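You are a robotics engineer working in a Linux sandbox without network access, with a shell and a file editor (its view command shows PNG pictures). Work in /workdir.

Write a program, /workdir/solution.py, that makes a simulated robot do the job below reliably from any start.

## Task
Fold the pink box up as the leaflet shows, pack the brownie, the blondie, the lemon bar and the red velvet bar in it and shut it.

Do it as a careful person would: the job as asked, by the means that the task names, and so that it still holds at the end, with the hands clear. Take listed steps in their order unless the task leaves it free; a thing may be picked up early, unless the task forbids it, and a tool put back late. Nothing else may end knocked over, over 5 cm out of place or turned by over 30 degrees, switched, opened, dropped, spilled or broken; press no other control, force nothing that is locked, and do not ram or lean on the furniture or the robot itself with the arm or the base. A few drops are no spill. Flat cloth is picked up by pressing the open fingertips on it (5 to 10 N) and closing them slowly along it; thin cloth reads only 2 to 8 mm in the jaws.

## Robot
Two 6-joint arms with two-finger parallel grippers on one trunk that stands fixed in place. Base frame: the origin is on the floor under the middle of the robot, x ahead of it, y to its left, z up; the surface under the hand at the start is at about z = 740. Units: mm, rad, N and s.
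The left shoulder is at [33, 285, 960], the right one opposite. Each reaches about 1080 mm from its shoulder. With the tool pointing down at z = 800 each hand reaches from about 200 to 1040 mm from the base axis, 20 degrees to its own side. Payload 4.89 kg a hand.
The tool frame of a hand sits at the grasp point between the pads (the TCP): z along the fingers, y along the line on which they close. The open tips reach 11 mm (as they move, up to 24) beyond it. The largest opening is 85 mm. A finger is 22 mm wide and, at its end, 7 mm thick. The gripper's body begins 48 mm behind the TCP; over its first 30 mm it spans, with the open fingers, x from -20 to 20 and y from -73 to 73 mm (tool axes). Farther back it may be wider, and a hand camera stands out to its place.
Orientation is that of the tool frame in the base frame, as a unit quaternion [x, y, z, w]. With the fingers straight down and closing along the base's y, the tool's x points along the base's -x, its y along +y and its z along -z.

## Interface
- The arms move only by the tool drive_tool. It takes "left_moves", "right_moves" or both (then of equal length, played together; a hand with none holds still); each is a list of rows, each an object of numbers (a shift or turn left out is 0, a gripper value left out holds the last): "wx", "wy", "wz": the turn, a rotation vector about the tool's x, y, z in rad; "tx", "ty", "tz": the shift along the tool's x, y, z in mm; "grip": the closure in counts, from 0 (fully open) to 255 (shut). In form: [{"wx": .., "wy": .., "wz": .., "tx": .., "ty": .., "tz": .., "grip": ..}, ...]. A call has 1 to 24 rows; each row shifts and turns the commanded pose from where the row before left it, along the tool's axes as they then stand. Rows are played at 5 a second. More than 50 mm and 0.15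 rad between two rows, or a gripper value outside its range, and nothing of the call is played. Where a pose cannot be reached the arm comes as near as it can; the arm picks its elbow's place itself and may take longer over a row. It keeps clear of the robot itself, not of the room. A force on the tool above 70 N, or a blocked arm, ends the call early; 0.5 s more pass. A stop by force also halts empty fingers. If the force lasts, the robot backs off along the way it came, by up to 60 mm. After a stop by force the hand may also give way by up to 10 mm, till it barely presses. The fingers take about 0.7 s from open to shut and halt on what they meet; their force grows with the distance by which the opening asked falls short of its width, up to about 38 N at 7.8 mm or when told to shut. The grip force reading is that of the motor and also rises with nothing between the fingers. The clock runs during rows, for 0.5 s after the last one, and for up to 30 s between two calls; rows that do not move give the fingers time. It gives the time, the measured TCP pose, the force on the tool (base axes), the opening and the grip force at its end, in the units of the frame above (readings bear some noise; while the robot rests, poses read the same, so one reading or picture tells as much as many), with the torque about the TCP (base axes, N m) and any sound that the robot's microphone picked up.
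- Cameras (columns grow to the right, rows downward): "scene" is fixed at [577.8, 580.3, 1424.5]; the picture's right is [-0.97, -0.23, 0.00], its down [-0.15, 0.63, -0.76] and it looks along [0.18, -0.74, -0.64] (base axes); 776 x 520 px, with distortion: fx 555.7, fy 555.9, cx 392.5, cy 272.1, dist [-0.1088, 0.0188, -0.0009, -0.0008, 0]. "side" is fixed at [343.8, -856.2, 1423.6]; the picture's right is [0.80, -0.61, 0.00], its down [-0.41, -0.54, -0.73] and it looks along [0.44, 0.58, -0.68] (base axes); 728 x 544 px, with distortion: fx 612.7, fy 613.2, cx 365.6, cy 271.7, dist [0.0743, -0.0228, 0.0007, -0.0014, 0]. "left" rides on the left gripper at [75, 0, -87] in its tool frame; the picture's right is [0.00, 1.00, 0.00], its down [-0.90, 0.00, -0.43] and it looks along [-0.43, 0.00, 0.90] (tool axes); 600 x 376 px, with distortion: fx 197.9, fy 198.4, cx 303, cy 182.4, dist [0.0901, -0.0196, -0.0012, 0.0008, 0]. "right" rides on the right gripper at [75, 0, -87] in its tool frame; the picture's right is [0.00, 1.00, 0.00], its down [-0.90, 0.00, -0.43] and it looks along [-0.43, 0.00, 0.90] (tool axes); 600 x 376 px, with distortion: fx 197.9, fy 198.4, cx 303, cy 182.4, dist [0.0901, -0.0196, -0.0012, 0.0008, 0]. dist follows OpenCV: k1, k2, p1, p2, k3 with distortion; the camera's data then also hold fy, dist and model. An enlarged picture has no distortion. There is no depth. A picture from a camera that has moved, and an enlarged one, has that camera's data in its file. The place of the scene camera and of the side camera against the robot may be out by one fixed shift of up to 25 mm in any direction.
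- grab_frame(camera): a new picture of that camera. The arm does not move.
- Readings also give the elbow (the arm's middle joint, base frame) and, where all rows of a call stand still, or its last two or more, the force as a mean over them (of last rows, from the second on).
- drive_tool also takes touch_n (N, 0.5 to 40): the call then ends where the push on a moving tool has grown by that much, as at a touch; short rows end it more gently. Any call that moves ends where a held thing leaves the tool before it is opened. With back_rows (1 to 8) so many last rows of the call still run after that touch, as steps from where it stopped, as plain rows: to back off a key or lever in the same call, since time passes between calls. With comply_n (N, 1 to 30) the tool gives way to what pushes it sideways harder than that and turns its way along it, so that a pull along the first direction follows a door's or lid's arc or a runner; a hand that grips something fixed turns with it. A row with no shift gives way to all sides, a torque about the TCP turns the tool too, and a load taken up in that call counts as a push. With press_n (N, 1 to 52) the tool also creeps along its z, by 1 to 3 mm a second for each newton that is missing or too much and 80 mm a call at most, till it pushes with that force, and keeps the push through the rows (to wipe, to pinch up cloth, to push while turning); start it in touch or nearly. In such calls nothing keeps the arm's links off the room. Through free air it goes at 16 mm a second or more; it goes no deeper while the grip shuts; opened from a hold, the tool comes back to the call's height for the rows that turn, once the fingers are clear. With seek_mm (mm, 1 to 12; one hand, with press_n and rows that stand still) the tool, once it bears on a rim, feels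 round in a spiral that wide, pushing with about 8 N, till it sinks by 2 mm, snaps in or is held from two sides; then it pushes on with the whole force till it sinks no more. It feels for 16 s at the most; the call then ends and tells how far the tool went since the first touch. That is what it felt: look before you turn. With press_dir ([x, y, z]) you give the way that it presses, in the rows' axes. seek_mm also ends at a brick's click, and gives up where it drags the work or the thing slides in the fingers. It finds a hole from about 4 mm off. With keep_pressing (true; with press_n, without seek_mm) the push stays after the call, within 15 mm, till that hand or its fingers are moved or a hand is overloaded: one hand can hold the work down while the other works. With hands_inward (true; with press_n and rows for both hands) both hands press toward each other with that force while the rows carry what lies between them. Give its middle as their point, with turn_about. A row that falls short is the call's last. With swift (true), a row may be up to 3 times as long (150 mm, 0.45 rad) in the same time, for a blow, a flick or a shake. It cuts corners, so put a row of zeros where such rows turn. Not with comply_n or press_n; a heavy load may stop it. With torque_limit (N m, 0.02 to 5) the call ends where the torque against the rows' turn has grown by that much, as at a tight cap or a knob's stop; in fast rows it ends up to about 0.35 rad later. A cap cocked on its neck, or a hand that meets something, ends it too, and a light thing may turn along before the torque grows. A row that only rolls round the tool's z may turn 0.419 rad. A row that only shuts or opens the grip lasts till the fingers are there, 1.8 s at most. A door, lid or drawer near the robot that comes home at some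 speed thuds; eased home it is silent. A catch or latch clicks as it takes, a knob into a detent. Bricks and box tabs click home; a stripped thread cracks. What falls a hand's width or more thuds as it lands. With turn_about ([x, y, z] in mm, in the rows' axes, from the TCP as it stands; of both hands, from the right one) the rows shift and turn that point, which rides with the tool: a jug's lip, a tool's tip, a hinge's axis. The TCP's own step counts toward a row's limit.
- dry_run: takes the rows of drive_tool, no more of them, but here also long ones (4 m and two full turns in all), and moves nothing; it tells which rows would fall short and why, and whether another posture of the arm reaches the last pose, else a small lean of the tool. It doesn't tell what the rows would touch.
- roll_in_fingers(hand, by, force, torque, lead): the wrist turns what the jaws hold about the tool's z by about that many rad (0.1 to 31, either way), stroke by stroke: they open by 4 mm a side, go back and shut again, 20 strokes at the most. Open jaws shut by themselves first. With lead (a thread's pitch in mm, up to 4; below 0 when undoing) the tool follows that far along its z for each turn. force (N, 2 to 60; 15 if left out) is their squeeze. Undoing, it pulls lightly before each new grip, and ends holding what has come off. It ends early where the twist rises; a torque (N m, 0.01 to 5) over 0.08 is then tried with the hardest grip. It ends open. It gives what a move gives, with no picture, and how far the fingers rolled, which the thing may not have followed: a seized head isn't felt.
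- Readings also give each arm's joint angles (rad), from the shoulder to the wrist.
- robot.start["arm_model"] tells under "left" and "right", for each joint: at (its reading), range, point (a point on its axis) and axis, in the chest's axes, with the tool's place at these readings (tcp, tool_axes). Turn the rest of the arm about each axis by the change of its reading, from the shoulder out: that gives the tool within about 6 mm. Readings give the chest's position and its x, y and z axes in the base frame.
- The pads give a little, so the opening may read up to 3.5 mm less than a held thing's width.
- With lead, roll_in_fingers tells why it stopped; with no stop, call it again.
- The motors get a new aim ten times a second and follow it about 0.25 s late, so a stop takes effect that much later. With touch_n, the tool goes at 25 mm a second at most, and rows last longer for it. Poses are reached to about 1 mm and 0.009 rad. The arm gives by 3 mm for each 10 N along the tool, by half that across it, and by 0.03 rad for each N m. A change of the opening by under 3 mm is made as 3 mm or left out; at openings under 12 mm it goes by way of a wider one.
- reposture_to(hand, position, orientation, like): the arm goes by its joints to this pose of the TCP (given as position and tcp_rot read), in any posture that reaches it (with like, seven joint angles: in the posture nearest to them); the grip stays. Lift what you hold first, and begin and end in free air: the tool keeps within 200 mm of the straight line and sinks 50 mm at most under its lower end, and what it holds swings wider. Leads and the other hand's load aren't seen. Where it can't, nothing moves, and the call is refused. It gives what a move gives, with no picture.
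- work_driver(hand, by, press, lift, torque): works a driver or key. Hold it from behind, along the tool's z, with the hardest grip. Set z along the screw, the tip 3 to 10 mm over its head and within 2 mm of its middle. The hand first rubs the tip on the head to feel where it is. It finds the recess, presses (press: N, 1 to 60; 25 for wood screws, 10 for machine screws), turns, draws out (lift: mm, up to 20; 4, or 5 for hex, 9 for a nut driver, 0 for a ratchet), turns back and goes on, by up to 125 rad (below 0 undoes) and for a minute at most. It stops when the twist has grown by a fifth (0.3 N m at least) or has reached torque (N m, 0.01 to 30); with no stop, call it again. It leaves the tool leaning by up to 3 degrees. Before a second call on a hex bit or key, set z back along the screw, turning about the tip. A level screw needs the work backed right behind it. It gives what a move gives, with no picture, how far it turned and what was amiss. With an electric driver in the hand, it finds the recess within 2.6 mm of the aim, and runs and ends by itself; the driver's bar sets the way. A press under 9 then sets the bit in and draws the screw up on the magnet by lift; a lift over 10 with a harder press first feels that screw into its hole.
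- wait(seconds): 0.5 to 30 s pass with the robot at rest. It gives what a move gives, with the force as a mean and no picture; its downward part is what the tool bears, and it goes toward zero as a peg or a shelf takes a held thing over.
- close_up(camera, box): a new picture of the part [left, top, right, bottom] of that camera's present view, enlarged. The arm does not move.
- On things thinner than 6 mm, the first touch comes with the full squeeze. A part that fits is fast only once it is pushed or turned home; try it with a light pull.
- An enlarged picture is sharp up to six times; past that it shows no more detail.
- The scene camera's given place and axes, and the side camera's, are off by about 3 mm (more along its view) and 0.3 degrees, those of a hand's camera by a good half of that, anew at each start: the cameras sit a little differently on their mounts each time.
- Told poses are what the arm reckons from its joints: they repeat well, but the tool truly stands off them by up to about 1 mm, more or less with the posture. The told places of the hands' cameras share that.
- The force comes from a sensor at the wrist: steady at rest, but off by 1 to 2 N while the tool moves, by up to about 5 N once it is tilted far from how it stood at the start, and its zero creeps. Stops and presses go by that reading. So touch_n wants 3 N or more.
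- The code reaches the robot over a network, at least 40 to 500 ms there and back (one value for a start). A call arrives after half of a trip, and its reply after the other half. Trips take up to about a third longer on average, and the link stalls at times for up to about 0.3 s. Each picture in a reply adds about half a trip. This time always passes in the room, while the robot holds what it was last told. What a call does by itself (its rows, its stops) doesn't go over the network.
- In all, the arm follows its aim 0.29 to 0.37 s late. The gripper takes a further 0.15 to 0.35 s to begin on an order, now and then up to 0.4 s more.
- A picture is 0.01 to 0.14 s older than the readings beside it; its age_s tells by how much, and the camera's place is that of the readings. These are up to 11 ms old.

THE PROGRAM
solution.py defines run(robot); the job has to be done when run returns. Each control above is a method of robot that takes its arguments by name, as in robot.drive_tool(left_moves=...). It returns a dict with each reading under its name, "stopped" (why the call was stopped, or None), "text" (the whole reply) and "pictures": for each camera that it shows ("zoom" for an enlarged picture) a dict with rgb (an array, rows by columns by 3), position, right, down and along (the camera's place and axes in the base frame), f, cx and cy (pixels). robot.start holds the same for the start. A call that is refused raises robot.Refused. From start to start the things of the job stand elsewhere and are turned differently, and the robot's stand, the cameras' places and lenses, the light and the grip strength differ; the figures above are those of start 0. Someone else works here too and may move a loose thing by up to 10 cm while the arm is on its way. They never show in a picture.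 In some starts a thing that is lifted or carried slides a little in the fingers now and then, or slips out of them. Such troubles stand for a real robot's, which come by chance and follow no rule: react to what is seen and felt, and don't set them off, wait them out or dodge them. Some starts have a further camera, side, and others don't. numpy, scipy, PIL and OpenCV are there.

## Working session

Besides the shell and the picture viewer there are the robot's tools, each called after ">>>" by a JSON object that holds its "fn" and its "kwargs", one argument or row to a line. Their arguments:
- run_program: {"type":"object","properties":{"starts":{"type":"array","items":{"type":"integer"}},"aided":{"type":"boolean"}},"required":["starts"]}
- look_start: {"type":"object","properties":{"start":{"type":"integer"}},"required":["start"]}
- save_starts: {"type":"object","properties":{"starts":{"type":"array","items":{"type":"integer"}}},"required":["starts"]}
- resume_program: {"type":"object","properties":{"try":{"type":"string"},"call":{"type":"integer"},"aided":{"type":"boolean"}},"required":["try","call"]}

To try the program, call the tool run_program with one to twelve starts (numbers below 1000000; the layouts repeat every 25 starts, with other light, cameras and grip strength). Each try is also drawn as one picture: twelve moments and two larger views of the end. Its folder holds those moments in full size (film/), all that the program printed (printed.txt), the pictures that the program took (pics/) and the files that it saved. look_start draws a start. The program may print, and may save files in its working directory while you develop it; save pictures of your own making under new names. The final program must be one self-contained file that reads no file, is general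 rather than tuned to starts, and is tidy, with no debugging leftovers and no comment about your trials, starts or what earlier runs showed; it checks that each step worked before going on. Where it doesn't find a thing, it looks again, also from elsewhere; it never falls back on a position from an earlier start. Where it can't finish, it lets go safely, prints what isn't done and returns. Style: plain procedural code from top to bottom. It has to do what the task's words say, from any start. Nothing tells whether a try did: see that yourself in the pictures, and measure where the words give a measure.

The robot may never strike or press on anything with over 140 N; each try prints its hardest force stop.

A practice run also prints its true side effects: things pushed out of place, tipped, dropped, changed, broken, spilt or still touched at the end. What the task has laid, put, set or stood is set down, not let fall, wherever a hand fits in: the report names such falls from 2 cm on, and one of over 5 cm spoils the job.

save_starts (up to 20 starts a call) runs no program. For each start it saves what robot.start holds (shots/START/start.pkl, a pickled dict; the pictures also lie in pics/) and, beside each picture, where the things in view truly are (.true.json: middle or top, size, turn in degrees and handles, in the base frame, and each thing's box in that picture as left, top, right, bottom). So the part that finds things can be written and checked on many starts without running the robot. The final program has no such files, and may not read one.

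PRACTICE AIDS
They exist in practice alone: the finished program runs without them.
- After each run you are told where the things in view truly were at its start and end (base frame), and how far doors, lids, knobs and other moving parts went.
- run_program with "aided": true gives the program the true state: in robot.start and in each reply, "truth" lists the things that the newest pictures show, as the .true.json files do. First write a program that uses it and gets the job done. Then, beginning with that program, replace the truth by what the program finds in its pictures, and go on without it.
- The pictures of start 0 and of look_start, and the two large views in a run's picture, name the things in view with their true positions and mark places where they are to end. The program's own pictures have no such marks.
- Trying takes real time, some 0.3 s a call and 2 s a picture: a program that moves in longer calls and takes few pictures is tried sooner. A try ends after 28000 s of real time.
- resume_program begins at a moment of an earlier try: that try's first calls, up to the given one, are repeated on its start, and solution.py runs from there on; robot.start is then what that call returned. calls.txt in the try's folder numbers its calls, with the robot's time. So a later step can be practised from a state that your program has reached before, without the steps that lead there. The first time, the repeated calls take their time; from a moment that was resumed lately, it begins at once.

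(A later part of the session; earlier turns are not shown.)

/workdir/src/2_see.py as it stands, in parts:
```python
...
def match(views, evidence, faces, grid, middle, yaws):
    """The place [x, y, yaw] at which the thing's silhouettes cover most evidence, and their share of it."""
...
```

```bash
cd /workdir; python3 - <<'EOF'
import glob,re
for f in sorted(glob.glob('/workdir/runs/05[23]_*/trace.txt')+glob.glob('/workdir/runs/047_*/trace.txt')):
    L=open(f).read().split('\n'); out=[]
    for i,l in enumerate(L):
        if 'set_jaws' in l and 'carry_cake' in l and re.search(r'w4[0-5]|w52.0/1',l):
            m=re.search(r'w([\d.]+)/([\d.]+)',l); j=i+1
            while 'carry_cake' not in L[j] or 'set_jaws' in L[j]: j+=1
            m2=re.search(r'w([\d.]+)/([\d.]+)',L[j]); n=int(L[j].split()[0]); nx=int(re.match(r'<?(\d+)',L[j+1])[1])
            out.append(f"{m[1]}/{m[2]}>{m2[2]}"+('!' if 'left the tool' in l else '')+(f'[+{nx-n}]' if nx-n>1 else ''))
    print(f.split('/')[-2],' '.join(out))
EOF
```

```text
047_start0 41.6/1.7>1.8 43.2/1.1>1.0 42.0/1.3>1.2 43.2/0.4>1.2 43.2/1.1>1.2
047_start12 42.2/2.0>1.2 42.2/1.7>1.4 43.2/0.5>0.6 42.5/1.2>0.7 43.2/1.2>0.6! 42.2/2.0>2.0
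047_start14 42.5/1.3>1.6 42.8/1.0>0.8 42.8/1.3>1.3 43.1/1.4>0.6 43.1/0.9>0.9 43.7/1.1>0.0[+5] 42.8/1.3>0.6 43.1/0.8>1.2
047_start28 42.8/1.4>1.1 43.2/1.4>1.5 43.2/1.2>0.9! 43.2/0.9>0.5 43.2/0.7>1.0 43.6/0.6>0.4![+2]
047_start4 41.9/1.5>1.6 43.1/0.6>1.0 41.2/2.5>2.0 43.1/1.1>1.3 40.3/3.0>3.1 41.5/1.7>1.2 42.8/1.2>0.8
047_start6 43.2/0.6>1.0 43.2/1.7>0.6! 43.6/1.4>0.1[+5] 43.2/1.7>1.1 43.6/1.0>1.5 43.9/2.4>0.9!
047_start7 41.1/1.8>2.3 42.9/2.2>0.9! 42.9/1.0>0.9 43.1/1.4>0.7 40.5/2.8>2.4
047_start9 42.2/1.7>0.8 42.5/1.3>1.2 42.2/1.6>1.5 43.2/1.1>1.0 42.2/2.2>0.8 42.2/1.0>0.6
052_start1004 42.8/0.7>1.1 43.2/1.6>0.8 42.4/1.0>1.0 43.2/0.9>0.3 42.8/1.7>0.5 43.2/1.7>0.7 42.8/1.2>1.2!
052_start101 41.6/1.4>1.7 43.2/1.0>1.1 41.6/1.6>1.9 41.9/2.3>1.5 41.6/1.7>1.5 42.9/1.4>0.9
052_start202 42.0/0.9>1.6 41.6/1.9>1.8 42.8/0.9>0.8 42.4/1.3>1.5 42.0/1.6>1.7 43.1/1.5>1.4
052_start305 42.4/1.1>1.4 43.2/0.6>0.8 43.2/1.0>0.6! 43.2/1.6>0.9 43.6/1.0>0.8! 42.0/2.0>2.0 43.6/1.5>0.1[+9] 45.6/0.0>0.7!
052_start408 
052_start510 41.6/2.0>1.3 42.8/1.0>1.3 43.2/1.6>1.4 41.6/1.5>1.6 41.6/2.0>1.4
052_start611 42.8/0.9>0.7 43.2/1.2>1.5 43.6/1.1>0.8 42.8/1.2>0.9 43.2/1.2>0.7
052_start713 42.8/0.7>1.0 43.2/1.2>1.2 41.2/1.6>1.8 41.2/1.9>2.0 41.5/1.6>2.0
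052_start800 42.1/1.2>0.7 42.9/0.8>1.3 43.2/1.2>0.3 41.6/1.8>1.7 42.9/1.6>1.2
052_start903 42.1/1.7>1.5 43.3/1.2>1.2 42.9/0.6>0.9 41.3/2.2>1.3 42.1/1.8>1.7 43.3/0.5>0.7
053_start1233 43.2/1.5>0.6 43.2/0.8>0.1[+2] 43.2/0.7>0.4 43.2/1.7>1.4! 44.1/2.0>1.1 43.2/1.1>0.8
053_start1330 42.8/0.9>0.8 41.5/1.7>1.3 43.2/1.0>0.5 45.6/0.0>0.6! 43.2/1.3>0.7! 43.2/0.7>0.6 44.9/0.1>1.1!
053_start1414 43.3/1.5>1.0! 43.3/1.9>1.0! 43.3/1.4>1.5 43.7/1.1>1.2 43.3/0.2>1.4 43.3/1.2>1.0! 43.7/0.7>0.4!
053_start1507 43.2/0.2>1.1 42.8/0.0>0.8! 43.6/1.2>0.6
053_start1613 42.8/1.7>1.2 43.2/1.3>0.7 41.2/1.6>1.5 42.0/1.5>1.3 41.6/1.9>1.4
053_start1712 41.7/1.8>1.9 42.0/2.0>1.5 43.2/0.8>0.7 41.7/2.5>1.7 41.7/1.4>2.2 41.7/1.8>1.6
053_start1809 43.2/0.9>1.0! 43.2/1.2>0.8 42.8/0.8>1.4 43.2/0.9>1.1 45.6/0.1>0.9! 43.2/0.9>0.1[+2]
053_start1906 42.3/1.5>3.2 52.0/1.2>0.1![+9] 42.3/0.6>0.9 42.3/1.0>0.5 42.8/1.4>1.4 42.8/1.4>0.9
053_start305 42.4/1.1>1.3 43.6/1.1>1.0! 42.4/1.4>1.5 43.2/1.6>0.9! 43.2/0.8>1.1 42.0/1.6>1.6 42.4/1.4>1.1
053_start408 42.0/1.9>1.8 41.5/1.6>1.3 43.2/0.8>0.5 42.3/1.2>0.8 42.3/1.2>1.3 43.5/1.0>0.1![+9] 41.2/1.0>0.5 42.9/1.3>1.0
```

```bash
cd /workdir; python3 - <<'EOF'
import glob,re
for f in sorted(glob.glob('/workdir/runs/05[23]_*/trace.txt')+glob.glob('/workdir/runs/047_*/trace.txt')):
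    L=open(f).read().split('\n')
    for i,l in enumerate(L):
        if 'set_jaws' in l and 'carry_cake' in l and 'left the tool' in l:
            s=''
            for k in range(i-1,i+4):
                m=re.search(r'^(\d+) t(\d+).*l(\[.*?\]) F(\[.*?\]) (w[\d./]+)',L[k])
                if m: s+=f" | z{m[3].split()[-1].strip(']') or m[3].split()[-2]} {m[5]}"
            print(f.split('/')[-2],l.split()[0],re.search(r'row \d',l)[0],s)
EOF
sed -n '/^27[6-9] /p;/^28[0-3] /p' runs/053_start1906/calls.txt; python3 - <<'EOF'
import pickle
EOF
ls runs/053_start1906/pics | sed -n '45,75p' | tr '\n' ' '
```

```text
047_start12 322 row 4  | z10.3 w62.6/0.0 | z10.1 w43.2/1.2 | z10.1 w42.8/0.7 | z52. w42.8/0.6 | z79.7 w42.8/0.9
047_start28 293 row 4  | z10.5 w62.0/0.1 | z9.6 w43.2/1.2 | z9.6 w43.2/1.2 | z51.9 w43.2/0.9 | z79.9 w43.2/1.1
047_start28 335 row 4  | z10. w62.0/0.2 | z9.9 w43.6/0.6 | z10. w43.6/0.8 | z52.3 w43.6/0.4 | z79.1 w43.6/1.5
047_start6 290 row 4  | z10.2 w61.9/0.0 | z10.4 w43.2/1.7 | z10.4 w42.8/1.6 | z52.4 w42.8/0.6 | z51.7 w43.2/1.1
047_start6 350 row 4  | z10.1 w62.4/0.1 | z10.1 w43.9/2.4 | z10.2 w42.8/1.4 | z52.3 w42.8/0.9 | z79.4 w42.8/0.9
047_start7 270 row 4  | z10.7 w62.0/0.0 | z10.5 w42.9/2.2 | z10.5 w42.9/1.4 | z51.7 w42.9/0.9 | z79.9 w42.9/0.7
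052_start1004 355 row 4  | z10.2 w62.0/0.0 | z10.3 w42.8/1.2 | z10.4 w42.8/0.8 | z52.1 w42.8/1.2 | z80.1 w42.8/1.3
052_start305 323 row 4  | z12.7 w62.0/0.1 | z13. w43.2/1.0 | z12.4 w42.8/0.9 | z53.9 w42.8/0.6 | z54.7 w42.8/0.9
052_start305 365 row 4  | z10.3 w62.0/0.0 | z10.2 w43.6/1.0 | z10.3 w43.2/0.7 | z51.9 w43.6/0.8 | z52.9 w43.6/0.7
052_start305 528 row 3  | z10.3 w62.0/0.0 | z10.6 w45.6/0.0 | z10.3 w43.2/1.0 | z52.1 w43.2/0.7 | z80. w43.2/0.6
053_start1233 311 row 4  | z10.5 w62.1/0.0 | z10.4 w52.5/0.0 | z10.7 w43.2/1.5 | z52.1 w43.2/1.0 | z79.4 w43.2/1.5
053_start1233 327 row 4  | z10.6 w62.1/0.0 | z11. w43.2/1.7 | z10.4 w43.2/1.0 | z52. w42.9/1.4 | z79.8 w43.2/0.8
053_start1330 306 row 4  | z10. w61.9/0.0 | z9.5 w45.6/0.0 | z10.1 w43.2/0.8 | z52.1 w43.2/0.6 | z81.2 w43.2/0.9
053_start1330 326 row 4  | z10.7 w61.9/0.0 | z11. w43.2/1.3 | z10.4 w42.8/1.4 | z51.6 w42.8/0.7 | z52.5 w42.8/1.3
053_start1330 360 row 4  | z10.2 w61.9/0.1 | z10.3 w44.9/0.1 | z10.1 w43.2/0.8 | z51.8 w43.2/1.1 | z80.7 w43.2/1.2
053_start1414 18 row 4  | z9.8 w62.5/0.0 | z10.2 w43.3/1.5 | z10.4 w42.9/0.8 | z52.3 w42.9/1.0 | z52.1 w42.9/1.4
053_start1414 35 row 4  | z10.5 w62.2/0.0 | z10.4 w43.3/1.9 | z10.5 w43.3/1.5 | z52.3 w42.9/1.0 | z51.7 w42.9/0.8
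053_start1414 301 row 4  | z9.8 w62.5/0.0 | z10.2 w52.9/0.0 | z10. w44.4/3.5 | z52. w42.5/0.1 | z230.1 w84.7/0.1
053_start1414 375 row 3  | z11.5 w62.2/0.0 | z11.6 w43.3/1.2 | z11.7 w43.3/0.7 | z53. w43.3/1.0 | z54.1 w43.3/0.2
053_start1414 389 row 4  | z10.5 w62.2/0.0 | z10.6 w43.7/0.7 | z10.8 w43.3/1.4 | z51.9 w43.3/0.4 | z80.2 w43.3/0.9
053_start1507 263 row 4  | z10.3 w61.9/0.0 | z10.7 w52.8/0.2 | z10.3 w43.2/0.9 | z52.3 w42.8/1.5 | z51.2 w42.8/0.8
053_start1507 290 row 4  | z10.1 w61.9/0.0 | z9.8 w52.4/1.8 | z10.1 w43.2/1.1 | z52. w43.2/1.2 | z80.6 w43.2/1.3
053_start1507 306 row 4  | z10.6 w61.9/0.0 | z9.5 w42.8/0.0 | z9.7 w43.2/1.2 | z52. w43.2/0.8 | z80.6 w42.8/1.0
053_start1809 18 row 4  | z10.2 w62.4/0.2 | z10. w43.2/0.9 | z10. w42.8/1.2 | z52. w42.8/1.0 | z51.8 w42.8/0.9
053_start1809 320 row 4  | z9.8 w61.9/0.0 | z9.1 w45.6/0.1 | z10. w43.2/0.9 | z52. w43.2/0.9 | z81. w43.2/1.1
053_start1906 279 row 4  | z10.5 w62.3/0.1 | z9.8 w52.0/1.2 | z10.5 w42.1/5.1 | z52.3 w43.2/0.1 | z229.5 w85.1/0.1
053_start305 270 row 4  | z10. w62.0/0.0 | z9.7 w43.6/1.1 | z9.7 w43.2/1.2 | z52.1 w43.2/1.0 | z80.5 w43.2/0.4
053_start305 306 row 2  | z10.2 w62.0/0.0 | z10.4 w43.2/1.6 | z10.7 w43.2/0.9 | z52.1 w42.8/0.9 | z79. w42.8/1.2
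053_start408 353 row 4  | z13.5 w62.3/0.0 | z13.8 w43.5/1.0 | z12.9 w43.2/1.0 | z55.5 w43.2/0.1 | z230.4 w85.3/0.1
276 568.3 s drive_tool
277 568.4 s grab_frame
278 569.7 s drive_tool
279 571.6 s drive_tool
280 573.7 s drive_tool
281 575.7 s drive_tool
282 576.8 s wait
283 577.9 s wait
102_left.json 102_left.png 103_right.json 103_right.png 118_left.json 118_left.png 119_right.json 119_right.png 130_left.json 130_left.png 131_right.json 131_right.png 179_left.json 179_left.png 180_right.json 180_right.png 190_left.json 190_left.png 191_right.json 191_right.png 217_left.json 217_left.png 218_right.json 218_right.png 240_left.json 240_left.png 241_right.json 241_right.png 265_left.json 265_left.png 266_right.json 
```

```bash
cd /workdir; cp -r src src_053; python3 b.py -f; wc -l solution.py; python3 -m pyflakes solution.py 2>&1 | head; grep -nE "open\(|pickle|truth|print\(" solution.py; awk 'length>120' solution.py | wc -l; tail -15 solution.py; cp solution.py final_053.py
```

```text
1158 solution.py
python3.13: No module named pyflakes
1156:            print(f'Stopped, as {reason}. Not done:', '; '.join(step[0] for step in STEPS[number:]))
1158:    print('The box is folded, packed and shut.')
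0
    ('fold the flap', crease, ('flap', (10, 205), 43.3, (0, 0), 90, 115, 4), 1, {'back wall': 0, 'flap': 40}),
    *((f'pack the {name}', pack, (name, slot), 1, {}) for name, slot in zip(CAKES, SLOTS)),
    ('shut the lid', shut, (), None, {'lid': 82, 'back wall': 75, 'flap': 0}),
]


def run(robot):
    prepare(robot)
    for number, (_, *how) in enumerate(STEPS):
        try:
            carry_out(*how)
        except (Failed, robot.Refused) as reason:
            print(f'Stopped, as {reason}. Not done:', '; '.join(step[0] for step in STEPS[number:]))
            return
    print('The box is folded, packed and shut.')
```

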